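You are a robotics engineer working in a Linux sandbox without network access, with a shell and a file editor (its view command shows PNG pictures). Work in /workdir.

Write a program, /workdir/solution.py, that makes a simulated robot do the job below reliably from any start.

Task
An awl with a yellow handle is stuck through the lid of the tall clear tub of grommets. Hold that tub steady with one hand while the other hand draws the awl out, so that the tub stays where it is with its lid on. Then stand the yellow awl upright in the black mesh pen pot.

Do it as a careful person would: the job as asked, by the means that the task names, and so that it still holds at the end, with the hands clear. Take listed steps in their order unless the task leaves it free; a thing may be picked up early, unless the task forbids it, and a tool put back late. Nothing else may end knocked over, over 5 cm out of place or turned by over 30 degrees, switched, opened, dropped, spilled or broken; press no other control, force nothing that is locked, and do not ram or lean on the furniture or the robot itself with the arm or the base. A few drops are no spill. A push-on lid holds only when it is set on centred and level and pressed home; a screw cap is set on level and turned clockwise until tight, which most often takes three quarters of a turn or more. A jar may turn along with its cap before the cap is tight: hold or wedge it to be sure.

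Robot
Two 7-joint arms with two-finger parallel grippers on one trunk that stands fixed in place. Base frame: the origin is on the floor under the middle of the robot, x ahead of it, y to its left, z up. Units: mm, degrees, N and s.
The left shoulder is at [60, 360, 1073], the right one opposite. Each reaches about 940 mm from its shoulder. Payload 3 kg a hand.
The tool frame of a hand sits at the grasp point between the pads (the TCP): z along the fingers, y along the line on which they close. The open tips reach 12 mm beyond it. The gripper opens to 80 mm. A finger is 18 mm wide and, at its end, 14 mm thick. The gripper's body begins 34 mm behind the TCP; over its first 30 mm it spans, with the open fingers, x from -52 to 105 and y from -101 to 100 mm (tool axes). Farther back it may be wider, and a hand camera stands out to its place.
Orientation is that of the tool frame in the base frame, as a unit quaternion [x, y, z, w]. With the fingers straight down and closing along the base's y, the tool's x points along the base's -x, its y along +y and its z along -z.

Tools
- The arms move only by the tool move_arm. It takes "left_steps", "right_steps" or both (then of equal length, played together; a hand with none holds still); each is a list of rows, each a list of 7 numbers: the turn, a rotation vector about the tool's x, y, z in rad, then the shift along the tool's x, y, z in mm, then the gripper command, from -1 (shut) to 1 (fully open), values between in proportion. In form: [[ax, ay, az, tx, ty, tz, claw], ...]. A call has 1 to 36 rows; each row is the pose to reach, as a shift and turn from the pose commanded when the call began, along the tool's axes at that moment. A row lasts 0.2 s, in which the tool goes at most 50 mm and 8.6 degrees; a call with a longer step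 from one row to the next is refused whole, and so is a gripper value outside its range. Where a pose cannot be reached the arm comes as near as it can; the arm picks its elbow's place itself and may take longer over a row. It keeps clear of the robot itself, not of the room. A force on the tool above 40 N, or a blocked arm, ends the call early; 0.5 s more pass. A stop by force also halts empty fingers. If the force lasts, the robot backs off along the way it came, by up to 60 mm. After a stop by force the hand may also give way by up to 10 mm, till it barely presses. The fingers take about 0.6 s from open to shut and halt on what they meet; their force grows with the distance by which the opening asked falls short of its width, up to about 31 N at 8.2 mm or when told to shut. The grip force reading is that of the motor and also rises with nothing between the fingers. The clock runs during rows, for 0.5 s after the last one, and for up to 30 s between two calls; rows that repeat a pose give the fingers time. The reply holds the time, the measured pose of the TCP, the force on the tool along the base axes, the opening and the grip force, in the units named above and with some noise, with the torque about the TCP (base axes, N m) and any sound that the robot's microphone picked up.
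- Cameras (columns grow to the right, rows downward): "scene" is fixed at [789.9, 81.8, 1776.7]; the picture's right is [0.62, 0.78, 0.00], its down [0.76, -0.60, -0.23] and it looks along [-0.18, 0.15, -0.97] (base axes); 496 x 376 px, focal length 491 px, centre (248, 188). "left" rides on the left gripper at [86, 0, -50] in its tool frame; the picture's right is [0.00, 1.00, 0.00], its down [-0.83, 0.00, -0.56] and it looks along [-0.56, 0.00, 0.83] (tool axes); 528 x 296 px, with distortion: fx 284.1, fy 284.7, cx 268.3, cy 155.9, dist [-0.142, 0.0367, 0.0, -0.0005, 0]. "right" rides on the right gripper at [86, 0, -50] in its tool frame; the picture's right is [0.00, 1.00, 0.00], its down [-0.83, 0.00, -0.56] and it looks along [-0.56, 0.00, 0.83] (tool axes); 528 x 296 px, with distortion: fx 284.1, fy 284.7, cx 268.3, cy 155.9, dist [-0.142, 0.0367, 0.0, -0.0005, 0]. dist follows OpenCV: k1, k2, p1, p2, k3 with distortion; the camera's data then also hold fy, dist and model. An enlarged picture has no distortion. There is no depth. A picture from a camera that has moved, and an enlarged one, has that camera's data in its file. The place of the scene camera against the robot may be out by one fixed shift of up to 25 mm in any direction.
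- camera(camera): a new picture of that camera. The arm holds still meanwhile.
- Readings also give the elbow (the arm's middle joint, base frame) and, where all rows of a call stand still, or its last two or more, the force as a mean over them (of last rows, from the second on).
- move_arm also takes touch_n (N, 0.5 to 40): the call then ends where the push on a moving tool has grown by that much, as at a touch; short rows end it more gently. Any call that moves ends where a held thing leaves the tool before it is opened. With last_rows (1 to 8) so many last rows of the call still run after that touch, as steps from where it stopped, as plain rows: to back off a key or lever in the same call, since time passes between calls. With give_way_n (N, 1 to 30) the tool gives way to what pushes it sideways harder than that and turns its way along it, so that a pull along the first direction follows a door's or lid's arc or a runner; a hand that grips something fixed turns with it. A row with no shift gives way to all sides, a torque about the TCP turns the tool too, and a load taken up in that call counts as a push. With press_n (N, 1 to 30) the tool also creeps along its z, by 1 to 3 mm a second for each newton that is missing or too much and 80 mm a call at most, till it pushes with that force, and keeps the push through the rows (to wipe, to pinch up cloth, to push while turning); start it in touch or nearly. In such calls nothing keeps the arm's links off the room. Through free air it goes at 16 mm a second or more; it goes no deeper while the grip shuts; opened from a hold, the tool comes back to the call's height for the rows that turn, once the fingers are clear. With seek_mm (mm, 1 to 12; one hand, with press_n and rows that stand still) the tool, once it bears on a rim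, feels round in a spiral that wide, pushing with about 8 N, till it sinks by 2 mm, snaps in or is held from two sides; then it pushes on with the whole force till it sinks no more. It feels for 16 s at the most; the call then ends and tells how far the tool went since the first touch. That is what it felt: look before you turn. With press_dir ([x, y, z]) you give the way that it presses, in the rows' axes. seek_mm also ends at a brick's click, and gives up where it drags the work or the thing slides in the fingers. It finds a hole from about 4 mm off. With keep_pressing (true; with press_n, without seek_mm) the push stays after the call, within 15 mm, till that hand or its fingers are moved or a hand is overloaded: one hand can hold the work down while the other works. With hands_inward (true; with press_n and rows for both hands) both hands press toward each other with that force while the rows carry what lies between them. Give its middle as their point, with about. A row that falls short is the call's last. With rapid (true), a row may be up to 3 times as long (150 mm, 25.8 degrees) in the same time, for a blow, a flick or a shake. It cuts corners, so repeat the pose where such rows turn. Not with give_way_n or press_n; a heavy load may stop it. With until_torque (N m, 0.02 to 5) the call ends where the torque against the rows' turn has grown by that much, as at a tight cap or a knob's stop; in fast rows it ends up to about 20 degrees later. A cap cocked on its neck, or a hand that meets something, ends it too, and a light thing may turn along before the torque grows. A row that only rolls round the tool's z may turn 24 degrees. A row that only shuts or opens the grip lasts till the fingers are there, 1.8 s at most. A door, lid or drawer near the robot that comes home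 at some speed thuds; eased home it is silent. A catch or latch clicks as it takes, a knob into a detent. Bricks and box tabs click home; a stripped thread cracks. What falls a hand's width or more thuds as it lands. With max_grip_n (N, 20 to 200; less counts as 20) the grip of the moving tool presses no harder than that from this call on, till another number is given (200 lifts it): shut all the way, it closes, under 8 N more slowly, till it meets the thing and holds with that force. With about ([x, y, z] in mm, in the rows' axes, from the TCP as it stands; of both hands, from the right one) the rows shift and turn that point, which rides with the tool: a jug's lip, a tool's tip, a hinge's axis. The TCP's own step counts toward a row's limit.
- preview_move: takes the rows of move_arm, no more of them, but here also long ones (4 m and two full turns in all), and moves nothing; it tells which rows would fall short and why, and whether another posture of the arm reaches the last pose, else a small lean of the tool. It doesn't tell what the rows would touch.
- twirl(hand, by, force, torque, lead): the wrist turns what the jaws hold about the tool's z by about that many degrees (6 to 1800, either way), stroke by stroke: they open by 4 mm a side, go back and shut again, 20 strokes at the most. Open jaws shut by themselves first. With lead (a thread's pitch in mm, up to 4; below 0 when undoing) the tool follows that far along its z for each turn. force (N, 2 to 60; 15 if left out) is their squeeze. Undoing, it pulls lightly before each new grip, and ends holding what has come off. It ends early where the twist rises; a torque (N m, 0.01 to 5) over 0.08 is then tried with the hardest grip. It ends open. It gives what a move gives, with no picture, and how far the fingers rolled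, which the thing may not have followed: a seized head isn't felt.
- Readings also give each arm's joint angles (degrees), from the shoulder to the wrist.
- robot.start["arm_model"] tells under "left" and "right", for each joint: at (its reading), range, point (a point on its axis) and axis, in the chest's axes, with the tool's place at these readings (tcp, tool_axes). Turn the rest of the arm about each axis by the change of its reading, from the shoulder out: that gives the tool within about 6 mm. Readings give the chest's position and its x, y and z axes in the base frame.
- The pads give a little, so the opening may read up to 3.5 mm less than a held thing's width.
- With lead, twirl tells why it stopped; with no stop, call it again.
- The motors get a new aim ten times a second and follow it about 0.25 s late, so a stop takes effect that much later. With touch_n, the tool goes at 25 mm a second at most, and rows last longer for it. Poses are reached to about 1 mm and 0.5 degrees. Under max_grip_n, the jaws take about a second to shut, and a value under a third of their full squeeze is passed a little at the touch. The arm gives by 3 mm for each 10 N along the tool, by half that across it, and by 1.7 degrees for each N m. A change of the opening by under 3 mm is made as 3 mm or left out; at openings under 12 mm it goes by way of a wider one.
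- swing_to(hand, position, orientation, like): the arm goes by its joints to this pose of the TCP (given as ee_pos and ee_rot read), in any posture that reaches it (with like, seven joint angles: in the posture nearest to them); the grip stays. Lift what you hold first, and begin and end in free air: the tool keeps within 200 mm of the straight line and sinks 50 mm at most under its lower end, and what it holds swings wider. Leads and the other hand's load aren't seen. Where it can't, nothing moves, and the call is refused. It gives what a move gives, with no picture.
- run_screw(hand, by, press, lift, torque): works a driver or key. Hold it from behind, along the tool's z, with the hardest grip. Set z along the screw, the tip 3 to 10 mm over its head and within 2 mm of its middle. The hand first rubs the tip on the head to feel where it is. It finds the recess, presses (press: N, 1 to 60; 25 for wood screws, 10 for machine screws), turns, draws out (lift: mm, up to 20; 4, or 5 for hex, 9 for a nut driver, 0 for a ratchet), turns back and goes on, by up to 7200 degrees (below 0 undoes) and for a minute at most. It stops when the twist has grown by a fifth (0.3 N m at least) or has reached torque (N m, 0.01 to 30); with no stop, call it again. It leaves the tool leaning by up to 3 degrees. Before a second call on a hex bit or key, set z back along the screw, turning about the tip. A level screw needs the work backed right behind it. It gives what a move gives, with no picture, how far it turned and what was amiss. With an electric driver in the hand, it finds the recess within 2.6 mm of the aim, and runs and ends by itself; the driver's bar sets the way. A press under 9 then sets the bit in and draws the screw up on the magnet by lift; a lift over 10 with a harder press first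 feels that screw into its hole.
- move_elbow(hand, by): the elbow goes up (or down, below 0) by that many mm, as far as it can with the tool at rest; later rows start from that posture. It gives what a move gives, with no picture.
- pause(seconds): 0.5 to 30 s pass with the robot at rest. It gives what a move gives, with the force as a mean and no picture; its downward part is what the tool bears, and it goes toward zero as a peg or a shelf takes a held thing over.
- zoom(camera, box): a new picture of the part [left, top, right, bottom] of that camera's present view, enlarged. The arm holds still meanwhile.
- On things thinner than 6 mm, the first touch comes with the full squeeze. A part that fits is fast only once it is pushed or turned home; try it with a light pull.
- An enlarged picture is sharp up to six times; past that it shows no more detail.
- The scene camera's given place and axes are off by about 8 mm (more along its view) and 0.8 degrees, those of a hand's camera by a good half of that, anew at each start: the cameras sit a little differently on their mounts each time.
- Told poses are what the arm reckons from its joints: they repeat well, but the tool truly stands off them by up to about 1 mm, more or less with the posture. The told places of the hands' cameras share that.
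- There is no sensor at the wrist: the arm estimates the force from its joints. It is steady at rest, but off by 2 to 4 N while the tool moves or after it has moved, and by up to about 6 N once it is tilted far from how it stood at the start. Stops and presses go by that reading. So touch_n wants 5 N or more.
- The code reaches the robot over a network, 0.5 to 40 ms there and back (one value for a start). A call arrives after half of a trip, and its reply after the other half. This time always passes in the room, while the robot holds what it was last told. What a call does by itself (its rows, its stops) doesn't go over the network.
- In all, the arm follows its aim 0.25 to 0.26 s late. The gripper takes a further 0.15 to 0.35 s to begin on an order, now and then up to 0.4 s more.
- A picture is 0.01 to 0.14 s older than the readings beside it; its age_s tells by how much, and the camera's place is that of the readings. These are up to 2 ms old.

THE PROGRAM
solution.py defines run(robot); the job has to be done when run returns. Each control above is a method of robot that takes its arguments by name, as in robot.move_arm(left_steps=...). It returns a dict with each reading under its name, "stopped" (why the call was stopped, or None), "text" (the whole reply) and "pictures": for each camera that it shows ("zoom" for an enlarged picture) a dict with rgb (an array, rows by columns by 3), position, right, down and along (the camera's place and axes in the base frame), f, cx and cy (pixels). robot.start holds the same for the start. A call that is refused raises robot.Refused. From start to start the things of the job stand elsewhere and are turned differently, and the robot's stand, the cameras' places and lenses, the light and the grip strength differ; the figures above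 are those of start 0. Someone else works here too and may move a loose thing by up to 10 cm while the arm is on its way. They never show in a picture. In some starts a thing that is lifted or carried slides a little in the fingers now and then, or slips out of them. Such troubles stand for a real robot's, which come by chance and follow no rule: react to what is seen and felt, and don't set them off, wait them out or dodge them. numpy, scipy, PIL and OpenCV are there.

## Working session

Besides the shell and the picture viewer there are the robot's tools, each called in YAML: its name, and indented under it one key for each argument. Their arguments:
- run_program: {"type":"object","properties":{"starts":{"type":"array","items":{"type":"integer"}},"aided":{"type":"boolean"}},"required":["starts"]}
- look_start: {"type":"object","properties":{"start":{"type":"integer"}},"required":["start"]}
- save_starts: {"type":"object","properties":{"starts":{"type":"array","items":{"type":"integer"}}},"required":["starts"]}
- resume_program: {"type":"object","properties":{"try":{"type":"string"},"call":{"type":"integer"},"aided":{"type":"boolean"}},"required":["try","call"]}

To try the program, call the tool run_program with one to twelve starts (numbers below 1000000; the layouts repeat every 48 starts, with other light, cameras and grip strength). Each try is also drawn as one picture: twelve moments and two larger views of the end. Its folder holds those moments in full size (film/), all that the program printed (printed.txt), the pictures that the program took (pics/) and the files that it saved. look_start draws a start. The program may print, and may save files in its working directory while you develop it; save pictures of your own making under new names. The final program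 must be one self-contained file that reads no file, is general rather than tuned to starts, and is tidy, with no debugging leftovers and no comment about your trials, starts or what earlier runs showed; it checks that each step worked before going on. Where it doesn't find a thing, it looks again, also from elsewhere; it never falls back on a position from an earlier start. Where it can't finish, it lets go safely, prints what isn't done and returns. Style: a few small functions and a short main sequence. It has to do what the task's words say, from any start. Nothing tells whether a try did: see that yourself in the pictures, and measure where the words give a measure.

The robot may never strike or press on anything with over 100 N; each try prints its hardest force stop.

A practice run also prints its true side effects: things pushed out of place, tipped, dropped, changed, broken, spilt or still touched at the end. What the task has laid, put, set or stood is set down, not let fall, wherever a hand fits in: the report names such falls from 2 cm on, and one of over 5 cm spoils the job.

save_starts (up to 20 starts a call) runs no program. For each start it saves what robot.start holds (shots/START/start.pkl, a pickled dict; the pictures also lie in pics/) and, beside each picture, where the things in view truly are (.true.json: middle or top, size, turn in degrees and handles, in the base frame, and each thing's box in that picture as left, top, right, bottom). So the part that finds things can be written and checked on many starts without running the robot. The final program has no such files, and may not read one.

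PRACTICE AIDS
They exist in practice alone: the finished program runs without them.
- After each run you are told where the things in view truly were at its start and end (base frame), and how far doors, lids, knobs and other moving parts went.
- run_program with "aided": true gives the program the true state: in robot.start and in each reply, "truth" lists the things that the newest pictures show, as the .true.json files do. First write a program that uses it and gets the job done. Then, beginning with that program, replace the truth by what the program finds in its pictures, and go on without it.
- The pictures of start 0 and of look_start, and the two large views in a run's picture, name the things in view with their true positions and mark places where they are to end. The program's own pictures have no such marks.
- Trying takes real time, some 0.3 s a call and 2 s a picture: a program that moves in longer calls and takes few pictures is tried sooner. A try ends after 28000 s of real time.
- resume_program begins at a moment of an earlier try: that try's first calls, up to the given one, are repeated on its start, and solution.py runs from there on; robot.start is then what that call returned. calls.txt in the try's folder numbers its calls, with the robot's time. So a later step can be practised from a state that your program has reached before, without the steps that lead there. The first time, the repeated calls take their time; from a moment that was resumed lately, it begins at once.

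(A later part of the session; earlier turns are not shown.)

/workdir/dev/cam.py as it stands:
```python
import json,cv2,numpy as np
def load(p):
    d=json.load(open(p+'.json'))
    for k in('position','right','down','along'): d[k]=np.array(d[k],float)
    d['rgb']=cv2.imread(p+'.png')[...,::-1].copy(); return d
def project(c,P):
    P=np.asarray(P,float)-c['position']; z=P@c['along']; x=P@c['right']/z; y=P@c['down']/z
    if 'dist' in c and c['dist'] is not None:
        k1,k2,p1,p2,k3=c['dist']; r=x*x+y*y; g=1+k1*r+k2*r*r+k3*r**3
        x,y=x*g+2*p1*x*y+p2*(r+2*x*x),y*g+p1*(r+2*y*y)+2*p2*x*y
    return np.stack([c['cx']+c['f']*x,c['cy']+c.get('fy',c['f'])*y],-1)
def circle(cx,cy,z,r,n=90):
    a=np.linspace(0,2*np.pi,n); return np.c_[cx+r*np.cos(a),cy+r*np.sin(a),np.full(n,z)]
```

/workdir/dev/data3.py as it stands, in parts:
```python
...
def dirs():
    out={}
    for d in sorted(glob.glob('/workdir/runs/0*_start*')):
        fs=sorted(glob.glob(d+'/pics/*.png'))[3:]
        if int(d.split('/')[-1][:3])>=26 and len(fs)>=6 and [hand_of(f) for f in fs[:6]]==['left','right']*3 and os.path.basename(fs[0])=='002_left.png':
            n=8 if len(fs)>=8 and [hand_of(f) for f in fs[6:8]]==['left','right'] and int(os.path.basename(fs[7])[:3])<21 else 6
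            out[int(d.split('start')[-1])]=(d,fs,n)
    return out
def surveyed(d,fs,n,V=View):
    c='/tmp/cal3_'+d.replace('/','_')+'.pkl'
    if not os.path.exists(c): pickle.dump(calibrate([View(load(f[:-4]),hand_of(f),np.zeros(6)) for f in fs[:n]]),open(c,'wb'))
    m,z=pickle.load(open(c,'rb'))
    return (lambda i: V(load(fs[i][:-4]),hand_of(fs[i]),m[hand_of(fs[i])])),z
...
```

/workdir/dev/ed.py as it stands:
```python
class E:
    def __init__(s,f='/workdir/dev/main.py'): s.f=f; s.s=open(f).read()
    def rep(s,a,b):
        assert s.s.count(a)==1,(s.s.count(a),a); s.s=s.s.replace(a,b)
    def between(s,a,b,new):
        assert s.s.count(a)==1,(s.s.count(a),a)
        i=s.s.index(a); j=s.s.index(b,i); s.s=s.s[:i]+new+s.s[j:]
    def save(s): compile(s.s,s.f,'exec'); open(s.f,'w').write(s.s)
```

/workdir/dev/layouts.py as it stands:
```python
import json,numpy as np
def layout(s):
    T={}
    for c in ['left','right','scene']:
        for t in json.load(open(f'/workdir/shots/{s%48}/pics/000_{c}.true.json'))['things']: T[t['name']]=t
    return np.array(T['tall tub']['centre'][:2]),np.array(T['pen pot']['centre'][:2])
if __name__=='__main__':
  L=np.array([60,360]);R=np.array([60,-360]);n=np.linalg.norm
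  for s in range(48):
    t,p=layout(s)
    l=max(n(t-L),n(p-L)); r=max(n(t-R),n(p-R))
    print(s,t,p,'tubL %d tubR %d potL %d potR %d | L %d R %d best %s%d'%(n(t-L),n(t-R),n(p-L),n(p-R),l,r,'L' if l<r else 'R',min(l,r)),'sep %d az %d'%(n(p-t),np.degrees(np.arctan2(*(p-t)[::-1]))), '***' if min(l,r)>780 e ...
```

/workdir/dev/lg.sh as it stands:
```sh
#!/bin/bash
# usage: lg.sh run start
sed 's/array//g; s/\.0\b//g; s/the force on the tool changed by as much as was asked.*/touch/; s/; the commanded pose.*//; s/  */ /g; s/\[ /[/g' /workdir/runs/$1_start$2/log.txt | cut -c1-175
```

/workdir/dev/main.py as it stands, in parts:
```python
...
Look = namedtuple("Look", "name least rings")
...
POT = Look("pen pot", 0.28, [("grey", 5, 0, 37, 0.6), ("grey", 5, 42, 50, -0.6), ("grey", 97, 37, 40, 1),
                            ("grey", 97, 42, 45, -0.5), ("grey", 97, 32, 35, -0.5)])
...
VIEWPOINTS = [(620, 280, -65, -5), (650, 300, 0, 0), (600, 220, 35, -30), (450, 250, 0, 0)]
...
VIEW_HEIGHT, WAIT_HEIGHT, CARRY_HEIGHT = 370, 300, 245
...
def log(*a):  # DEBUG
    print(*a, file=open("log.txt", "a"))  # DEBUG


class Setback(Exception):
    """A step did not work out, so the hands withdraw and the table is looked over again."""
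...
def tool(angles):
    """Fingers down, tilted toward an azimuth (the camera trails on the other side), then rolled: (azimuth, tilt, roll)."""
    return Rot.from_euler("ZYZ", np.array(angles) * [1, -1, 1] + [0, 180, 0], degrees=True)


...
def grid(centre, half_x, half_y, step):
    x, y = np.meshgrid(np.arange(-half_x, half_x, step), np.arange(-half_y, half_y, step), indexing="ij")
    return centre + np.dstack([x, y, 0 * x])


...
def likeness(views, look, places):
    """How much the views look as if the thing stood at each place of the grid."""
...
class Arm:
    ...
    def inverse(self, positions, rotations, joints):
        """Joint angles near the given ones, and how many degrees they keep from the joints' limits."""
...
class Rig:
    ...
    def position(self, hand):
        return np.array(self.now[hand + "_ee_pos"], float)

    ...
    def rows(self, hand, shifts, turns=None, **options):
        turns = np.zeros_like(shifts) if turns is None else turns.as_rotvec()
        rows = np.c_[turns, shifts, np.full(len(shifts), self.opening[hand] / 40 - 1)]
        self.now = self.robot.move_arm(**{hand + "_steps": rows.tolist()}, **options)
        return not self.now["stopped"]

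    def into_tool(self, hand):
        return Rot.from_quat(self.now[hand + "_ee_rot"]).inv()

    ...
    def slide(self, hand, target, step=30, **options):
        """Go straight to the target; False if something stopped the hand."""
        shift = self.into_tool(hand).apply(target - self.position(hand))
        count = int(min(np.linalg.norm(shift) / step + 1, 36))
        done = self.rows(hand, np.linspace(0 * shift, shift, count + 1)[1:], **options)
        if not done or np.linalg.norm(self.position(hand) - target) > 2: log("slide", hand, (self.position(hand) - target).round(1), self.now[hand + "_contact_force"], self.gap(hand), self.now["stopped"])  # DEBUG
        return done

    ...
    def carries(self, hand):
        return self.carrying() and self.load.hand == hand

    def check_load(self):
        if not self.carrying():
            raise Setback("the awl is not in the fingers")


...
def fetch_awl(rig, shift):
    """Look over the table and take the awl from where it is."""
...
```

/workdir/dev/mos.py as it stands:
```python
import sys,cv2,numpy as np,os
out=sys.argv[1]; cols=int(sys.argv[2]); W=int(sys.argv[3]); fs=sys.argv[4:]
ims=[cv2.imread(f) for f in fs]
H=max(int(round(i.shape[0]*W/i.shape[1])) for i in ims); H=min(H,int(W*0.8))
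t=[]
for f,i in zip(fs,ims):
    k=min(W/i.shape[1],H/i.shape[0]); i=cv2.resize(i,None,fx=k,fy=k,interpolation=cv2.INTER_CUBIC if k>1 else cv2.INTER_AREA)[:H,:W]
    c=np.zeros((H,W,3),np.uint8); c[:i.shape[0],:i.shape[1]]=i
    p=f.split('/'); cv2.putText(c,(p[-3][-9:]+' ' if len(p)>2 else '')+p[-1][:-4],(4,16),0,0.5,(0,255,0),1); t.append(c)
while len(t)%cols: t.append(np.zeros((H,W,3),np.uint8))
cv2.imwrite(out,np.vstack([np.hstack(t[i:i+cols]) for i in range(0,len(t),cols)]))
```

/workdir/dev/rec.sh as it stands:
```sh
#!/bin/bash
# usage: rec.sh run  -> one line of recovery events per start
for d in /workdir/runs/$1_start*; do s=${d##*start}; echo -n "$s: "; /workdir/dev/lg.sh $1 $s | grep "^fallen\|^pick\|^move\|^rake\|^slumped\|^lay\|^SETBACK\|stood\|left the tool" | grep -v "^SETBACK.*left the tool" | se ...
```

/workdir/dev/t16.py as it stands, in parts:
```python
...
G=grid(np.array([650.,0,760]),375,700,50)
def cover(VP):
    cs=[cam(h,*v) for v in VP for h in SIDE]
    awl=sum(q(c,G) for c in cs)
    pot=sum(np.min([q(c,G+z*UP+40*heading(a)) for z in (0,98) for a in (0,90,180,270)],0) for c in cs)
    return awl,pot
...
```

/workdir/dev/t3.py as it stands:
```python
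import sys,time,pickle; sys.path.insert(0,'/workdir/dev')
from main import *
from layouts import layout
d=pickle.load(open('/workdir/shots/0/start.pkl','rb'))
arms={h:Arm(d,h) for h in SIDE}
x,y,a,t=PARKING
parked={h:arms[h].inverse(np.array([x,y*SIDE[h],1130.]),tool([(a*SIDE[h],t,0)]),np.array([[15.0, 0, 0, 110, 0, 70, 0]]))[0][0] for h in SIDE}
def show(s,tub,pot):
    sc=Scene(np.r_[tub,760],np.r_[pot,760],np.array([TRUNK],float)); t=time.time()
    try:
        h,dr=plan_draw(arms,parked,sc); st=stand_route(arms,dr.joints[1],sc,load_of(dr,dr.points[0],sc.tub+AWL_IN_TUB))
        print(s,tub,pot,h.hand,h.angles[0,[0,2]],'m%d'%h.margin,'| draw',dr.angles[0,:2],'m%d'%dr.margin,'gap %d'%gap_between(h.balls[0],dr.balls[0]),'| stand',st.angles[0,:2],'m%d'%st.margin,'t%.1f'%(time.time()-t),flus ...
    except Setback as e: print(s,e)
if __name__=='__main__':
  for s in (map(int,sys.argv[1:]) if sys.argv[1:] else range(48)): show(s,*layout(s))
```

```bash
cd /workdir; cat > /tmp/p.py <<'EOF'
import sys; sys.path.insert(0,'/workdir/dev')
from ed import E
e=E()
e.between('POT = Look(','CLUTTER = ','''POT = Look("pen pot", 0.16, [("lively", 5, 0, 37, -1.3), ("lively", 5, 42, 50, 0.3),
                            ("lively", 97, 37, 40, -2), ("lively", 97, 42, 45, 1), ("lively", 97, 32, 35, 1)])
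''')
e.between('        self.colours = {','            "steel"','''        warm = np.clip((red - blue) / (0.7 * max(np.percentile(red - blue, 80), 20)), 0, 1)
        light = np.clip(1.6 + 2 * np.log((red + 10) / (np.percentile(red, 80) + 10)), 0, 1)
        self.colours = {
            "yellow": np.clip((green - blue) / (green + blue + 20), 0, 1) * np.clip((red - green) / (0.15 * green + 1), 0, 1),
            "grey": 1 - warm,
            "lively": (warm + light) / 2,
            "black": red < 0.4 * np.percentile(red, 80),
''')
e.rep('''        self.now = self.robot.move_arm(**{hand + "_steps": rows.tolist()}, **options)
''','''        self.now = self.robot.move_arm(**{hand + "_steps": rows.tolist()}, **options)
        if "left the tool" in str(self.now["stopped"]) and self.carries(hand):
            self.load = None
''')
e.rep('''raise Setback(f"the {hand} hand did not get through")''','''raise Setback(f"the {hand} hand did not get through ({self.now['stopped'] or 'out of reach'})")''')
e.rep('''            self.slide(hand, point, 10)
''','''            if not self.slide(hand, point, 10):
                self.slide(hand, point, 10)
''')
e.rep('''            self.rows(hand, self.into_tool(hand).apply(points[part] - self.position(hand)), self.into_tool(hand) * turns[part])
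            self.check_load()
''','''            done = self.rows(hand, self.into_tool(hand).apply(points[part] - self.position(hand)), self.into_tool(hand) * turns[part])
            self.check_load()
            if not done:
                raise Setback(f"the {hand} arm was stopped")
''')
e.save()
EOF
python3 /tmp/p.py; cat > dev/t29.py <<'EOF'
import sys; sys.path.insert(0,'/workdir/dev')
from data3 import *
OLD=Look("pen pot", 0.28, [("grey", 5, 0, 37, 0.6), ("grey", 5, 42, 50, -0.6), ("grey", 97, 37, 40, 1),("grey", 97, 42, 45, -0.5), ("grey", 97, 32, 35, -0.5)])
R=[]
for s,(d,fs,n) in sorted(dirs().items()):
    if s in (11,14,71,52): continue
    get,z=surveyed(d,fs,n); tub,pot=layout(s%48); k=0
    for i in range(n,min(len(fs),n+14)):
        c=load(fs[i][:-4]); r=np.r_[pot,z+50]-c['position']
        if np.linalg.norm(r[:2])>260 or r@c['along']/np.linalg.norm(r)<0.9: continue
        v=get(i); P=grid(np.r_[pot,z],186,186,1); dist=np.linalg.norm(P[...,:2]-pot,axis=2); ok=(dist<130)&(np.linalg.norm(P[...,:2]-tub,axis=2)>70); row=[s,i]
        for L in (OLD,POT):
            S=likeness([v],L,P)*ok; t=S*(dist<10); row+=[t.max(),(S*(dist>15)).max(),dist.ravel()[t.argmax()]]
        if row[2]>0: R.append(row+[c['position'][2]-z]); 
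R=np.array(R); np.save('/tmp/R.npy',R); np.set_printoptions(suppress=True,linewidth=150)
print(len(R)); print(np.percentile(R[:,2:],[0,5,25,50,75,95,100],axis=0).round(2)); print(R[np.argsort(R[:,5])[:12]].round(2))
EOF
cd /tmp; time python3 /workdir/dev/t29.py
```

```text
157
[[  0.17   0.12   0.     0.05   0.     0.   179.07]
 [  0.32   0.14   0.8    0.32   0.     0.8  254.23]
 [  0.4    0.16   1.     0.43   0.04   1.41 290.64]
 [  0.43   0.18   1.41   0.55   0.06   2.24 307.33]
 [  0.49   0.2    2.24   0.64   0.1    2.24 420.32]
 [  0.55   0.23   4.     0.77   0.14   4.   422.78]
 [  0.58   0.26   9.85   0.89   0.19   9.85 457.26]]
[[ 47.    19.     0.17   0.12   9.85   0.05   0.     9.85 181.87]
 [ 35.    16.     0.2    0.18   9.22   0.11   0.07   9.22 456.97]
 [ 27.    18.     0.21   0.18   8.06   0.16   0.05   8.25 182.86]
 [ 43.    19.     0.43   0.26   6.08   0.31   0.08   7.07 271.77]
 [ 43.    15.     0.41   0.21   2.     0.31   0.06   3.   289.17]
 [ 43.    17.     0.44   0.22   2.     0.31   0.07   4.   273.37]
 [ 43.    14.     0.41   0.21   2.     0.31   0.06   3.   289.17]
 [ 43.    16.     0.44   0.22   2.     0.31   0.07   4.   273.27]
 [ 24.    19.     0.43   0.18   1.41   0.33  -0.     2.24 296.4 ]
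 [ 76.    18.     0.32   0.16   2.     0.33   0.06   1.   420.59]
 [ 24.    17.     0.43   0.16   1.41   0.33   0.04   2.24 297.2 ]
 [ 24.    16.     0.43   0.17   1.41   0.33   0.04   2.24 297.1 ]]
real	1m5.513s
user	1m2.990s
sys	0m3.406s
```

```bash
cd /workdir; cat > dev/t30.py <<'EOF'
import sys; sys.path.insert(0,'/workdir/dev')
from data3 import *
OLD=Look("pen pot", 0.28, [("grey", 5, 0, 37, 0.6), ("grey", 5, 42, 50, -0.6), ("grey", 97, 37, 40, 1),("grey", 97, 42, 45, -0.5), ("grey", 97, 32, 35, -0.5)])
def L(h,dr,hf=5): return Look('p',.16,[("lively", hf, 0, 37, -1.3), ("lively", hf, 42, 50, 0.3),("lively", h, 37+dr, 40+dr, -2), ("lively", h, 42+dr, 45+dr, 1), ("lively", h, 32+dr, 35+dr, 1)])
LS={'old':OLD,'97':L(97,0),'95':L(95,0),'99':L(99,0),'97+1':L(97,1),'97-1':L(97,-1)}
R=[]
for s,(d,fs,n) in sorted(dirs().items()):
    if s in (11,14,71,52): continue
    get,z=surveyed(d,fs,n); tub,pot=layout(s%48); k=0
    for i in range(n,min(len(fs),n+11)):
        c=load(fs[i][:-4]); r=np.r_[pot,z+50]-c['position']
        if np.linalg.norm(r[:2])>260 or r@c['along']/np.linalg.norm(r)<0.9 or not 230<c['position'][2]-z<340: continue
        v=get(i); P=grid(np.r_[pot,z],67,67,.5); dist=np.linalg.norm(P[...,:2]-pot,axis=2); u=r[:2]/np.linalg.norm(r[:2]); row=[]
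        for look in LS.values():
            S=likeness([v],look,P)*(dist<10); e=P.reshape(-1,3)[S.argmax(),:2]-pot; row.append([S.max(),e@u,e@[-u[1],u[0]],np.linalg.norm(e),z-760,s])
        if row[0][0]>0.25: R.append(row)
R=np.array(R); np.set_printoptions(suppress=True,linewidth=150); print(len(R))
for j,k in enumerate(LS): print(k,'mean',R[:,j,:5].mean(0).round(2),'sd',R[:,j,:5].std(0).round(2),'p95/max',np.percentile(R[:,j,3],[90,100]).round(1),'corr z',np.corrcoef(R[:,j,1],R[:,j,4])[0,1].round(2))
EOF
cd /tmp; time python3 /workdir/dev/t30.py
```

```text
44
old mean [ 0.43 -0.33  0.54  1.59  0.44] sd [0.05 1.33 1.13 0.96 0.72] p95/max [3.5 3.6] corr z 0.07
97 mean [ 0.51 -1.24  0.56  2.02  0.44] sd [0.12 1.37 1.1  0.93 0.72] p95/max [3.5 3.6] corr z 0.15
95 mean [0.51 0.13 0.52 1.66 0.44] sd [0.12 1.5  1.14 1.04 0.72] p95/max [3.2 4.1] corr z 0.2
99 mean [ 0.5  -2.68  0.6   3.06  0.44] sd [0.12 1.47 1.06 1.18 0.72] p95/max [4.5 5.1] corr z 0.09
97+1 mean [ 0.45 -1.85  0.63  2.52  0.44] sd [0.12 1.46 1.17 0.98 0.72] p95/max [3.9 4.6] corr z 0.05
97-1 mean [ 0.46 -0.96  0.43  1.95  0.44] sd [0.11 1.51 1.19 1.   0.72] p95/max [3.5 3.9] corr z 0.24
real	0m28.024s
user	0m27.763s
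sys	0m0.433s
```

```bash
cd /workdir; sed -i 's/("lively", 97,/("lively", 95,/g' dev/main.py; grep -n '"lively", 95' dev/main.py; cd /tmp; python3 /workdir/dev/data3.py | head -9; cd /workdir; cp dev/main.py solution.py
```

```text
31:                            ("lively", 95, 37, 40, -2), ("lively", 95, 42, 45, 1), ("lively", 95, 32, 35, 1)])
53
0.02 46 6 0.06 0.04 [728.0, 411.0] [703.0, -581.0]
0.24 43 6 0.26 0.01 [384.0, 325.0] [397.0, 309.0]
0.28 78 8 0.36 0.08 [588.0, 412.0] [547.0, 513.0]
0.29 44 6 0.41 0.12 [594.0, 484.0] [807.0, -429.0]
0.36 76 8 0.44 0.08 [508.0, 255.0] [703.0, -583.0]
0.38 26 6 0.46 0.08 [659.0, 405.0] [675.0, 419.0]
0.4 42 6 0.47 0.07 [584.0, 340.0] [657.0, -573.0]
0.41 73 8 0.47 0.06 [573.0, 92.0] [907.0, -429.0]
```

run_program:
  starts: [78,94,48,109,92,50,51,57,69,81,91,95]
  aided: true

```text
start 78: the program ran to its end; ended at 167 s after 74 calls; force stops 0; side effects: none; picture: runs/041_start78/film.png
truly, at the start (base frame, mm): tall tub middle [650.0, -55.0, 812.0], turned -90.0 degrees; grommet awl middle [649.0, -55.0, 819.0], turned -70.0 degrees; pen pot middle [588.0, 412.0, 809.0], turned -88.0 degrees; tall tub lid middle [650.0, -55.0, 863.0], turned -90.0 degrees
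truly, at the end (base frame, mm): tall tub middle [653.0, -54.0, 812.0], turned -96.0 degrees; grommet awl middle [589.0, 392.0, 818.0], turned -73.0 degrees; pen pot middle [588.0, 412.0, 809.0], turned -88.0 degrees
Done: the awl stands in the pen pot.

start 94: the program ran to its end; ended at 616 s after 302 calls; force stops 0; side effects: none; picture: runs/041_start94/film.png
truly, at the start (base frame, mm): tall tub middle [650.0, -103.0, 812.0], turned -90.0 degrees; grommet awl middle [649.0, -103.0, 819.0], turned -70.0 degrees; pen pot middle [728.0, 411.0, 809.0], turned -34.0 degrees; tall tub lid middle [650.0, -103.0, 863.0], turned -90.0 degrees
truly, at the end (base frame, mm): tall tub middle [650.0, -102.0, 812.0], turned -91.0 degrees; grommet awl middle [727.0, 387.0, 819.0], turned 31.0 degrees; pen pot middle [728.0, 411.0, 809.0], turned -34.0 degrees
Looking again, because the awl is not in the fingers.
Looking again, because the awl is not in the fingers.
Looking again, because the awl is not in the fingers.
Looking again, because the left hand did not get through (stopped in row 6 (left hand): the held thing left the tool; the commanded pose is now the measured one).
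Looking again, because the awl is not in the fingers.
Looking again, because the awl is not in the fingers.
Done: the awl stands in the pen pot.

start 48: the program ran to its end; ended at 160 s after 72 calls; force stops 0; side effects: none; picture: runs/041_start48/film.png
truly, at the start (base frame, mm): tall tub middle [650.0, 28.0, 812.0], turned -90.0 degrees; grommet awl middle [649.0, 28.0, 819.0], turned -70.0 degrees; pen pot middle [829.0, 380.0, 809.0], turned -151.0 degrees; tall tub lid middle [650.0, 28.0, 863.0], turned -90.0 degrees
truly, at the end (base frame, mm): tall tub middle [652.0, 28.0, 812.0], turned -96.0 degrees; grommet awl middle [810.0, 392.0, 818.0], turned -16.0 degrees; pen pot middle [829.0, 380.0, 809.0], turned -151.0 degrees
Done: the awl stands in the pen pot.

start 109: the program ran to its end; ended at 160 s after 73 calls; force stops 0; side effects: none; picture: runs/041_start109/film.png
truly, at the start (base frame, mm): tall tub middle [700.0, 27.0, 812.0], turned -90.0 degrees; grommet awl middle [699.0, 27.0, 819.0], turned -70.0 degrees; pen pot middle [831.0, 226.0, 809.0], turned -14.0 degrees; tall tub lid middle [700.0, 27.0, 863.0], turned -90.0 degrees
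truly, at the end (base frame, mm): tall tub middle [702.0, 29.0, 812.0], turned -92.0 degrees; grommet awl middle [814.0, 243.0, 819.0], turned -45.0 degrees; pen pot middle [831.0, 226.0, 809.0], turned -14.0 degrees
Done: the awl stands in the pen pot.

start 92: the program ran to its end; ended at 163 s after 73 calls; force stops 0; side effects: none; picture: runs/041_start92/film.png
truly, at the start (base frame, mm): tall tub middle [600.0, 30.0, 812.0], turned -90.0 degrees; grommet awl middle [599.0, 30.0, 819.0], turned -70.0 degrees; pen pot middle [594.0, 484.0, 809.0], turned 88.0 degrees; tall tub lid middle [600.0, 30.0, 863.0], turned -90.0 degrees
truly, at the end (base frame, mm): tall tub middle [601.0, 32.0, 812.0], turned -93.0 degrees; grommet awl middle [616.0, 478.0, 819.0], turned 5.0 degrees; pen pot middle [594.0, 484.0, 809.0], turned 88.0 degrees
truly, parts that move: tool case lid turns from 0 (shut) to 105 (open) degrees: -0 at the start, -0 to -0 on the way, -0 at the end
Done: the awl stands in the pen pot.

start 50: the program ran to its end; ended at 162 s after 74 calls; force stops 0; side effects: none; picture: runs/041_start50/film.png
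truly, at the start (base frame, mm): tall tub middle [650.0, -386.0, 812.0], turned -90.0 degrees; grommet awl middle [649.0, -386.0, 819.0], turned -70.0 degrees; pen pot middle [481.0, -137.0, 809.0], turned 1.0 degrees; tall tub lid middle [650.0, -386.0, 863.0], turned -90.0 degrees
truly, at the end (base frame, mm): tall tub middle [651.0, -388.0, 812.0], turned -88.0 degrees; pen pot middle [481.0, -137.0, 809.0], turned 1.0 degrees; tall tub lid middle [651.0, -388.0, 863.0], turned -87.0 degrees
truly, parts that move: tool case lid turns from 0 (shut) to 105 (open) degrees: -0 at the start, -0 to -0 on the way, -0 at the end
Done: the awl stands in the pen pot.

start 51: the program ran to its end; ended at 159 s after 73 calls; force stops 0; side effects: none; picture: runs/041_start51/film.png
truly, at the start (base frame, mm): tall tub middle [497.0, -100.0, 812.0], turned -90.0 degrees; grommet awl middle [496.0, -100.0, 819.0], turned -70.0 degrees; pen pot middle [652.0, 155.0, 809.0], turned 120.0 degrees; tall tub lid middle [497.0, -100.0, 863.0], turned -90.0 degrees
truly, at the end (base frame, mm): tall tub middle [495.0, -97.0, 812.0], turned -88.0 degrees; grommet awl middle [665.0, 140.0, 818.0], turned -14.0 degrees; pen pot middle [652.0, 155.0, 809.0], turned 120.0 degrees
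truly, parts that move: tool case lid turns from 0 (shut) to 105 (open) degrees: -0 at the start, -0 to -0 on the way, -0 at the end
Done: the awl stands in the pen pot.

start 57: the program ran to its end; ended at 169 s after 76 calls; force stops 0; side effects: none; picture: runs/041_start57/film.png
truly, at the start (base frame, mm): tall tub middle [700.0, -324.0, 812.0], turned -90.0 degrees; grommet awl middle [698.0, -324.0, 819.0], turned -70.0 degrees; pen pot middle [646.0, -60.0, 809.0], turned -131.0 degrees; tall tub lid middle [700.0, -324.0, 863.0], turned -90.0 degrees
truly, at the end (base frame, mm): tall tub middle [701.0, -327.0, 812.0], turned -89.0 degrees; pen pot middle [646.0, -60.0, 809.0], turned -130.0 degrees
truly, parts that move: tool case lid turns from 0 (shut) to 105 (open) degrees: -0 at the start, -0 to -0 on the way, -0 at the end
Done: the awl stands in the pen pot.

start 69: the program ran to its end; ended at 160 s after 74 calls; force stops 0; side effects: none; picture: runs/041_start69/film.png
truly, at the start (base frame, mm): tall tub middle [650.0, -261.0, 812.0], turned -90.0 degrees; grommet awl middle [649.0, -261.0, 819.0], turned -70.0 degrees; pen pot middle [539.0, -96.0, 809.0], turned -135.0 degrees; tall tub lid middle [650.0, -261.0, 863.0], turned -90.0 degrees
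truly, at the end (base frame, mm): tall tub middle [650.0, -263.0, 812.0], turned -92.0 degrees; grommet awl middle [539.0, -76.0, 818.0], turned -39.0 degrees; pen pot middle [539.0, -96.0, 809.0], turned -135.0 degrees
Done: the awl stands in the pen pot.

start 81: the program ran to its end; ended at 159 s after 73 calls; force stops 0; side effects: none; picture: runs/041_start81/film.png
truly, at the start (base frame, mm): tall tub middle [785.0, -150.0, 812.0], turned -90.0 degrees; grommet awl middle [784.0, -150.0, 819.0], turned -70.0 degrees; pen pot middle [775.0, 359.0, 809.0], turned 123.0 degrees; tall tub lid middle [785.0, -150.0, 863.0], turned -90.0 degrees
truly, at the end (base frame, mm): tall tub middle [788.0, -150.0, 812.0], turned -92.0 degrees; grommet awl middle [775.0, 336.0, 819.0], turned -85.0 degrees; pen pot middle [775.0, 359.0, 809.0], turned 123.0 degrees
truly, parts that move: tool case lid turns from 0 (shut) to 105 (open) degrees: -0 at the start, -0 to -0 on the way, -0 at the end
Done: the awl stands in the pen pot.

start 91: the program ran to its end; ended at 668 s after 432 calls; force stops 0; side effects: none; picture: runs/041_start91/film.png
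truly, at the start (base frame, mm): tall tub middle [498.0, -150.0, 812.0], turned -90.0 degrees; grommet awl middle [497.0, -150.0, 819.0], turned -70.0 degrees; pen pot middle [384.0, 325.0, 809.0], turned 51.0 degrees; tall tub lid middle [498.0, -150.0, 863.0], turned -90.0 degrees
truly, at the end (base frame, mm): tall tub middle [498.0, -150.0, 812.0], turned -90.0 degrees; grommet awl middle [497.0, -150.0, 819.0], turned -70.0 degrees; pen pot middle [384.0, 325.0, 809.0], turned 51.0 degrees
truly, parts that move: tool case lid turns from 0 (shut) to 105 (open) degrees: -0 at the start, -0 to -0 on the way, -0 at the end
Looking again, because the pen pot is not to be seen where it was looked for.
Looking again, because the pen pot is not to be seen where it was looked for.
Looking again, because the pen pot is not to be seen where it was looked for.
Looking again, because the pen pot is not to be seen where it was looked for.
Looking again, because the pen pot is not to be seen where it was looked for.
Looking again, because the pen pot is not to be seen where it was looked for.
Looking again, because the pen pot is not to be seen where it was looked for.
Looking again, because the pen pot is not to be seen where it was looked for.
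Looking again, because the pen pot is not to be seen where it was looked for.
Looking again, because the pen pot is not to be seen where it was looked for.
Looking again, because the pen pot is not to be seen where it was looked for.
Looking again, because the pen pot is not to be seen where it was looked for.
Looking again, because the pen pot is not to be seen where it was looked for.
Looking again, because the pen pot is not to be seen where it was looked for.
Looking again, because the pen pot is not to be seen where it was looked for.
Looking again, because the pen pot is not to be seen where it was looked for.
Looking again, because the pen pot is not to be seen where it was looked for.
Looking again, because the pen pot is not to be seen where it was looked for.
Looking again, because the pen pot is not to be seen where it was looked for.
Looking again, because the pen pot is not to be seen where it was looked for.
Looking again, because the pen pot is not to be seen where it was looked for.
Looking again, because the pen pot is not to be seen where it was looked for.
Looking again, because the pen pot is not to be seen where it was looked for.
Looking again, because the pen pot is not to be seen where it was looked for.
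Not done: the awl is not drawn out.

start 95: the program ran to its end; ended at 163 s after 74 calls; force stops 0; side effects: none; picture: runs/041_start95/film.png
truly, at the start (base frame, mm): tall tub middle [501.0, -200.0, 812.0], turned -90.0 degrees; grommet awl middle [500.0, -200.0, 819.0], turned -70.0 degrees; pen pot middle [526.0, 90.0, 809.0], turned -173.0 degrees; tall tub lid middle [501.0, -200.0, 863.0], turned -90.0 degrees
truly, at the end (base frame, mm): tall tub middle [501.0, -197.0, 812.0], turned -92.0 degrees; grommet awl middle [519.0, 70.0, 818.0], turned -74.0 degrees; pen pot middle [526.0, 90.0, 809.0], turned -173.0 degrees
Done: the awl stands in the pen pot.
```

```bash
cd /workdir; dev/lg.sh 041 91 | grep "^find" | head -6; ls runs/041_start91/pics/*_left.png | sed -n 2,5p | xargs python3 dev/mos.py /tmp/m.png 2 528; cat dev/t16.py; python3 - <<'EOF'
import sys; sys.path.insert(0,'dev')
from layouts import layout
import numpy as np
L=np.array([layout(s) for s in range(48)])
print('pots',sorted(map(tuple,L[:,1].astype(int).tolist()))[:8],sorted(map(tuple,L[:,1].astype(int).tolist()))[-5:], L[:,1,1].min(),L[:,1,1].max())
print('tubs',L[:,0].min(0),L[:,0].max(0))
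EOF
```

```text
find tub 620 [495. -149. 760.6] 1.15
find pen pot 620 [381. 327. 760.6] 0.12
find tub 620 [495. -149. 760.6] 1.19
find pen pot 620 [379. 327. 760.6] 0.09
find tub 620 [495. -149. 760.6] 1.2
find pen pot 620 [381. 325. 760.6] 0.08
import sys; sys.path.insert(0,'/workdir/dev')
from t3 import *
def cam(hand,x,y,az,tilt):
    R=tool((az*SIDE[hand],tilt,0)); p=np.array([x,y*SIDE[hand],760+VIEW_HEIGHT])
    return p+R.apply([86,0,-50]),R.apply([[0,1,0],[-.83,0,-.56],[-.56,0,.83]]).T
def room(x,y,az,tilt):
    out=[]
    for sh in (0,60):
        j,r=arms['left'].inverse(np.array([x+sh,y,760.+VIEW_HEIGHT]),tool([(az,tilt,0)]),np.array([[15.0,0,0,110,0,70,0]])); out.append(r[0])
    return min(out)
def q(c,P):
    r=(P-c[0])@c[1]; x,y=r[...,0]/r[...,2],r[...,1]/r[...,2]; r2=x*x+y*y; g=1+r2*(-.142+r2*.0367)
    ok=(r[...,2]>0)&(r2<2)&(y<0.28)&(abs(284*x*g)<255)&(156+284*y*g>5)
    d=np.linalg.norm(P-c[0],axis=-1); return ok*np.minimum(1,(500/d)**2*(c[0][2]-P[...,2])/d/0.8)
G=grid(np.array([650.,0,760]),375,700,50)
def cover(VP):
    cs=[cam(h,*v) for v in VP for h in SIDE]
    awl=sum(q(c,G) for c in cs)
    pot=sum(np.min([q(c,G+z*UP+40*heading(a)) for z in (0,98) for a in (0,90,180,270)],0) for c in cs)
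    return awl,pot
def pr(VP):
    a,p=cover(VP); print(VP,[int(room(*v)) for v in VP]); print('y   ',*['%3d'%(y/10) for y in G[0,14:,1]])
    for i in range(len(G)): print('%4d'%G[i,0,0],*['%3.1f'%v for v in a[i,14:]],'|',*['%3.1f'%v for v in p[i,14:26]])
def merit(VP):
    a,p=cover(VP); X,Y=G[...,0],abs(G[...,1])
    return np.mean(1-np.exp(-1.5*a[(X>300)&(X<950)&(Y<=600)]))+2*np.mean(1-np.exp(-1.3*p[(X>360)&(X<880)&(Y<=500)]))
if __name__=='__main__':
    pr(VIEWPOINTS); print(merit(VIEWPOINTS))
    rng=np.random.default_rng(0); best=[list(v) for v in VIEWPOINTS]+[[650,430,0,-15]]; m=merit(best)
    for it in range(2500):
        c=[list(v) for v in best]; k=rng.integers(4); c[k]=[int(v) for v in np.array(c[k])+np.round(rng.normal(0,1,4)*[4,4,4,2])*[10,10,5,5]]
        if not(430<=c[k][0]<=720 and 220<=c[k][1]<=520 and -90<=c[k][2]<=90 and -30<=c[k][3]<=10): continue
        n=merit(c)
        if n>m and room(*c[k])>12: best,m=c,n
    pr(best); print(m)
pots [(384, 325), (451, 42), (460, 136), (479, 222), (481, -137), (486, -176), (497, 35), (499, -46)] [(775, 359), (777, 66), (796, 135), (829, 380), (831, 226)] -176.0 484.0
tubs [ 497. -386.] [785.  31.]
```

View /tmp/m.png

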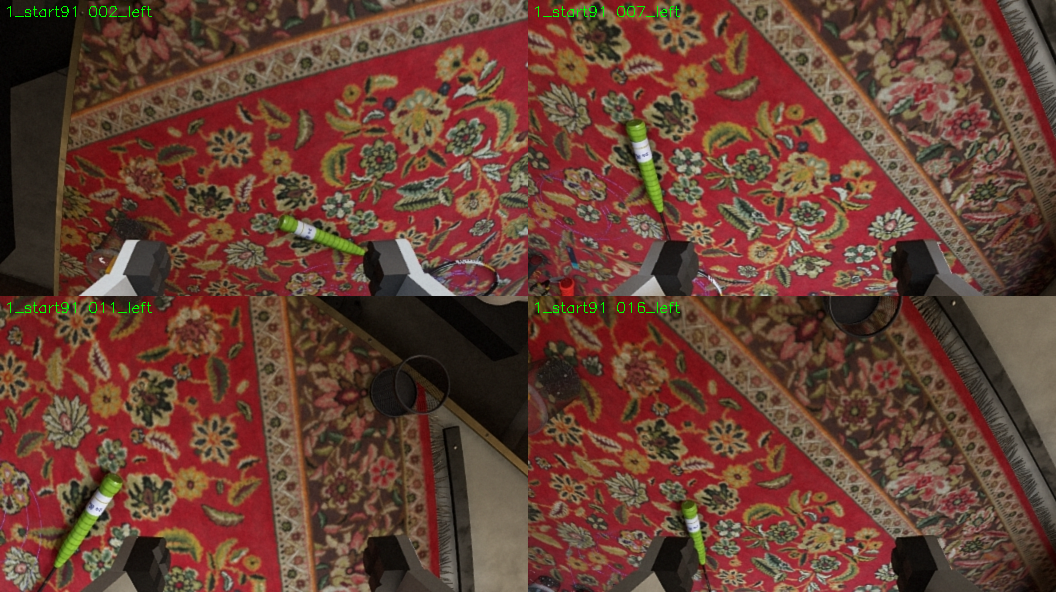

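```bash
cd /workdir; cat > dev/t31.py <<'EOF'
import sys; sys.path.insert(0,'/workdir/dev')
from t16 import *
def room(x,y,az,tilt):
    j,r=arms['left'].inverse(np.array([[x+sh,y,760.+VIEW_HEIGHT] for sh in (-40,0,40)]),tool([(az,tilt,0)]*3),np.array([[15.0,0,0,110,0,70,0]]*3)); return min(r.min(),90-abs(j[:,2]).max())
def merit(VP):
    a,p=cover(VP); X,Y=G[...,0],abs(G[...,1])
    return np.mean(1-np.exp(-1.5*a[(X>250)&(X<950)&(Y<=600)]))+2*np.mean(1-np.exp(-1.0*p[(X>300)&(X<880)&(Y<=500)]))
rng=np.random.default_rng(int(sys.argv[1])); best=[list(v) for v in VIEWPOINTS]+[[480,350,20,-25]]; m=merit(best); print([int(room(*v)) for v in best],m)
for it in range(4000):
    c=[list(v) for v in best]; k=rng.integers(3,5) if sys.argv[1]=='0' else rng.integers(5); c[k]=[int(v) for v in np.array(c[k])+np.round(rng.normal(0,1,4)*[4,4,4,2])*[10,10,5,5]]
    if not(420<=c[k][0]<=720 and 220<=c[k][1]<=520 and -90<=c[k][2]<=90 and -35<=c[k][3]<=10): continue
    n=merit(c)
    if n>m and room(*c[k])>10: best,m=c,n
a,p=cover(best); print(best,[int(room(*v)) for v in best],m)
for i in range(0,len(G)-2): print('%4d'%G[i,0,0],*['%3.1f'%v for v in p[i,14:26]],'|',*['%3.1f'%v for v in a[i,14:28:2]])
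EOF
cd /tmp; (python3 /workdir/dev/t31.py 0 > /tmp/o1.txt 2>&1 &) ; python3 /workdir/dev/t31.py 1 > /tmp/o2.txt 2>&1; sleep 8; cat /tmp/o1.txt /tmp/o2.txt
```

```text
[37, 40, 50, 8, 27] 2.4935862969133193
[[620, 280, -65, -5], [650, 300, 0, 0], [600, 220, 35, -30], [580, 410, 90, -20], [470, 230, 0, -25]] [37, 40, 50, 29, 29] 2.685556576369425
 275 0.0 0.0 0.0 0.0 0.0 0.0 0.0 0.7 0.8 0.7 0.7 0.0 | 3.0 2.8 2.6 2.7 2.6 2.3 1.3
 325 1.9 1.8 1.0 1.0 1.0 1.0 2.8 2.7 2.7 1.8 1.6 0.0 | 3.2 3.0 3.8 3.0 2.8 2.5 1.4
 375 3.1 3.0 1.8 1.9 2.0 2.0 3.0 2.9 2.9 2.7 1.8 0.0 | 3.3 4.1 3.9 3.0 2.9 2.7 2.1
 425 3.2 2.5 1.8 3.0 3.0 2.0 3.0 3.0 2.9 2.8 2.6 0.0 | 3.4 4.2 3.6 3.0 3.0 2.8 2.2
 475 3.2 2.6 2.9 3.0 3.0 3.0 3.0 3.0 3.0 2.8 1.8 0.7 | 5.5 4.3 3.6 4.0 3.0 2.8 1.7
 525 1.8 3.6 2.9 3.0 3.0 3.0 3.0 3.0 3.0 1.9 1.8 0.7 | 5.5 5.2 3.6 4.0 3.0 2.8 1.7
 575 2.0 2.7 2.0 2.0 2.0 2.0 3.0 1.0 1.0 1.0 1.0 0.0 | 5.4 5.2 4.2 4.0 3.0 1.8 1.6
 625 2.0 1.9 2.7 2.7 2.0 2.0 2.0 1.0 1.0 1.0 1.0 0.0 | 5.4 3.9 3.6 4.5 2.0 2.0 1.9
 675 2.0 2.8 3.7 3.0 2.0 2.0 3.0 3.0 2.0 2.0 2.0 0.9 | 5.3 4.5 3.6 4.0 2.0 2.0 1.9
 725 3.3 2.7 2.9 2.0 2.0 2.0 3.0 3.0 2.0 2.0 2.0 0.9 | 5.1 4.4 3.6 3.0 3.0 2.0 1.7
 775 3.0 1.5 0.9 1.9 2.0 2.0 3.0 3.0 3.0 2.0 1.8 0.8 | 4.7 4.2 2.5 3.0 3.0 2.0 1.6
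 825 1.2 1.2 0.8 1.6 1.8 1.9 2.9 2.9 2.8 1.7 1.6 0.7 | 4.2 2.8 2.0 3.0 3.0 1.8 1.4
 875 1.1 1.1 1.1 0.7 1.5 1.6 1.6 2.4 2.4 1.5 1.4 0.6 | 2.6 2.5 2.1 2.8 2.7 2.4 1.3
[37, 40, 50, 8, 27] 2.4935862969133193
[[490, 430, -55, 5], [720, 240, 0, -10], [570, 220, 0, -35], [500, 300, 0, -30], [530, 220, -5, 10]] [11, 12, 41, 35, 14] 2.740709033936927
 275 0.0 0.0 0.0 0.0 0.0 0.0 0.0 0.0 0.0 0.0 0.0 0.0 | 3.9 4.0 3.5 3.1 1.8 1.6 1.3
 325 2.2 1.6 1.5 1.7 1.8 1.9 2.0 1.0 1.0 1.0 1.0 0.8 | 4.3 4.2 3.6 3.0 1.9 1.8 1.4
 375 4.0 3.1 3.2 2.7 2.8 3.0 3.0 2.0 2.0 1.8 1.7 1.5 | 4.5 4.3 3.7 3.0 2.0 1.8 1.5
 425 4.2 3.2 3.3 2.7 2.8 3.0 3.0 3.0 2.0 1.9 1.8 0.9 | 4.7 4.4 3.8 3.0 3.0 1.9 1.5
 475 3.5 3.2 3.3 2.7 2.8 3.0 3.0 3.0 3.0 1.9 1.8 0.9 | 4.7 4.4 3.5 3.0 3.0 1.9 1.5
 525 3.5 2.7 3.3 2.7 2.8 3.0 3.0 3.0 3.0 1.9 1.8 0.9 | 6.6 5.3 3.5 3.0 3.0 1.9 1.5
 575 3.9 3.7 3.3 1.6 1.8 1.9 2.0 2.0 2.0 1.9 0.8 0.0 | 6.5 6.1 5.0 4.0 4.0 3.9 1.5
 625 1.8 1.8 1.7 1.6 1.7 1.8 1.9 2.0 2.0 1.9 1.8 0.0 | 6.8 5.9 4.9 4.0 4.0 3.8 2.1
 675 3.6 2.6 2.6 2.5 2.6 2.7 2.8 2.9 2.9 2.8 2.6 1.0 | 4.6 4.0 3.2 2.9 3.0 2.8 1.3
 725 3.3 3.2 2.4 2.3 2.3 2.5 2.6 2.6 2.6 2.6 2.4 1.4 | 4.3 3.8 3.1 3.1 2.8 2.7 2.2
 775 3.0 2.9 2.2 2.1 2.1 2.6 2.3 2.4 2.4 2.3 2.1 1.9 | 3.3 3.5 3.4 2.8 2.5 2.4 2.0
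 825 2.7 2.7 2.6 2.0 1.9 1.9 2.1 2.1 2.1 2.0 1.9 1.1 | 3.0 3.2 3.1 2.6 2.5 2.1 1.8
 875 2.3 2.3 2.3 1.8 1.8 1.7 1.7 1.9 1.8 1.7 1.6 1.0 | 2.6 2.9 2.8 2.3 2.3 1.8 1.5
```

```bash
cd /workdir; cat > /tmp/p.py <<'EOF'
import sys; sys.path.insert(0,'/workdir/dev')
from ed import E
e=E()
e.rep("VIEWPOINTS = [(620, 280, -65, -5), (650, 300, 0, 0), (600, 220, 35, -30), (450, 250, 0, 0)]",
"VIEWPOINTS = [(620, 280, -65, -5), (650, 300, 0, 0), (460, 250, 0, 0), (470, 230, 0, -25), (600, 220, 35, -30), (580, 410, 90, -20)]")
e.rep("fetch_awl(rig, 30 * (number % 3))","fetch_awl(rig, (0, 40, -40)[number % 3])")
e.rep('''            raise Setback(f"the {hand} hand did not get through ({self.now['stopped'] or 'out of reach'})")''','''            raise Setback("the awl has slipped" if self.slipped() else f"the {hand} hand did not get through")''')
e.rep('''        if "left the tool" in str(self.now["stopped"]) and self.carries(hand):''','''        if self.slipped() and self.carries(hand):''')
e.rep('''    def rows(self, hand, shifts''','''    def slipped(self):
        return "left the tool" in str(self.now["stopped"])

    def rows(self, hand, shifts''')
e.save()
EOF
python3 /tmp/p.py; cp dev/main.py solution.py; dev/rec.sh 041 500 | grep "^94"
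```

```text
94: @714,38/174 move-r(174,-15) lay [632. 176. 774.] [315. -15. 0.] 33 @707,126/108 pick-l(-72,-15) @607,510/122 move-l(122,-55) LOST @604,515/118 pick-l(-62,-15) @896,393/358 pick-l(178,-15) @717,617/66 pick-l(-114,-15) stood9 
```

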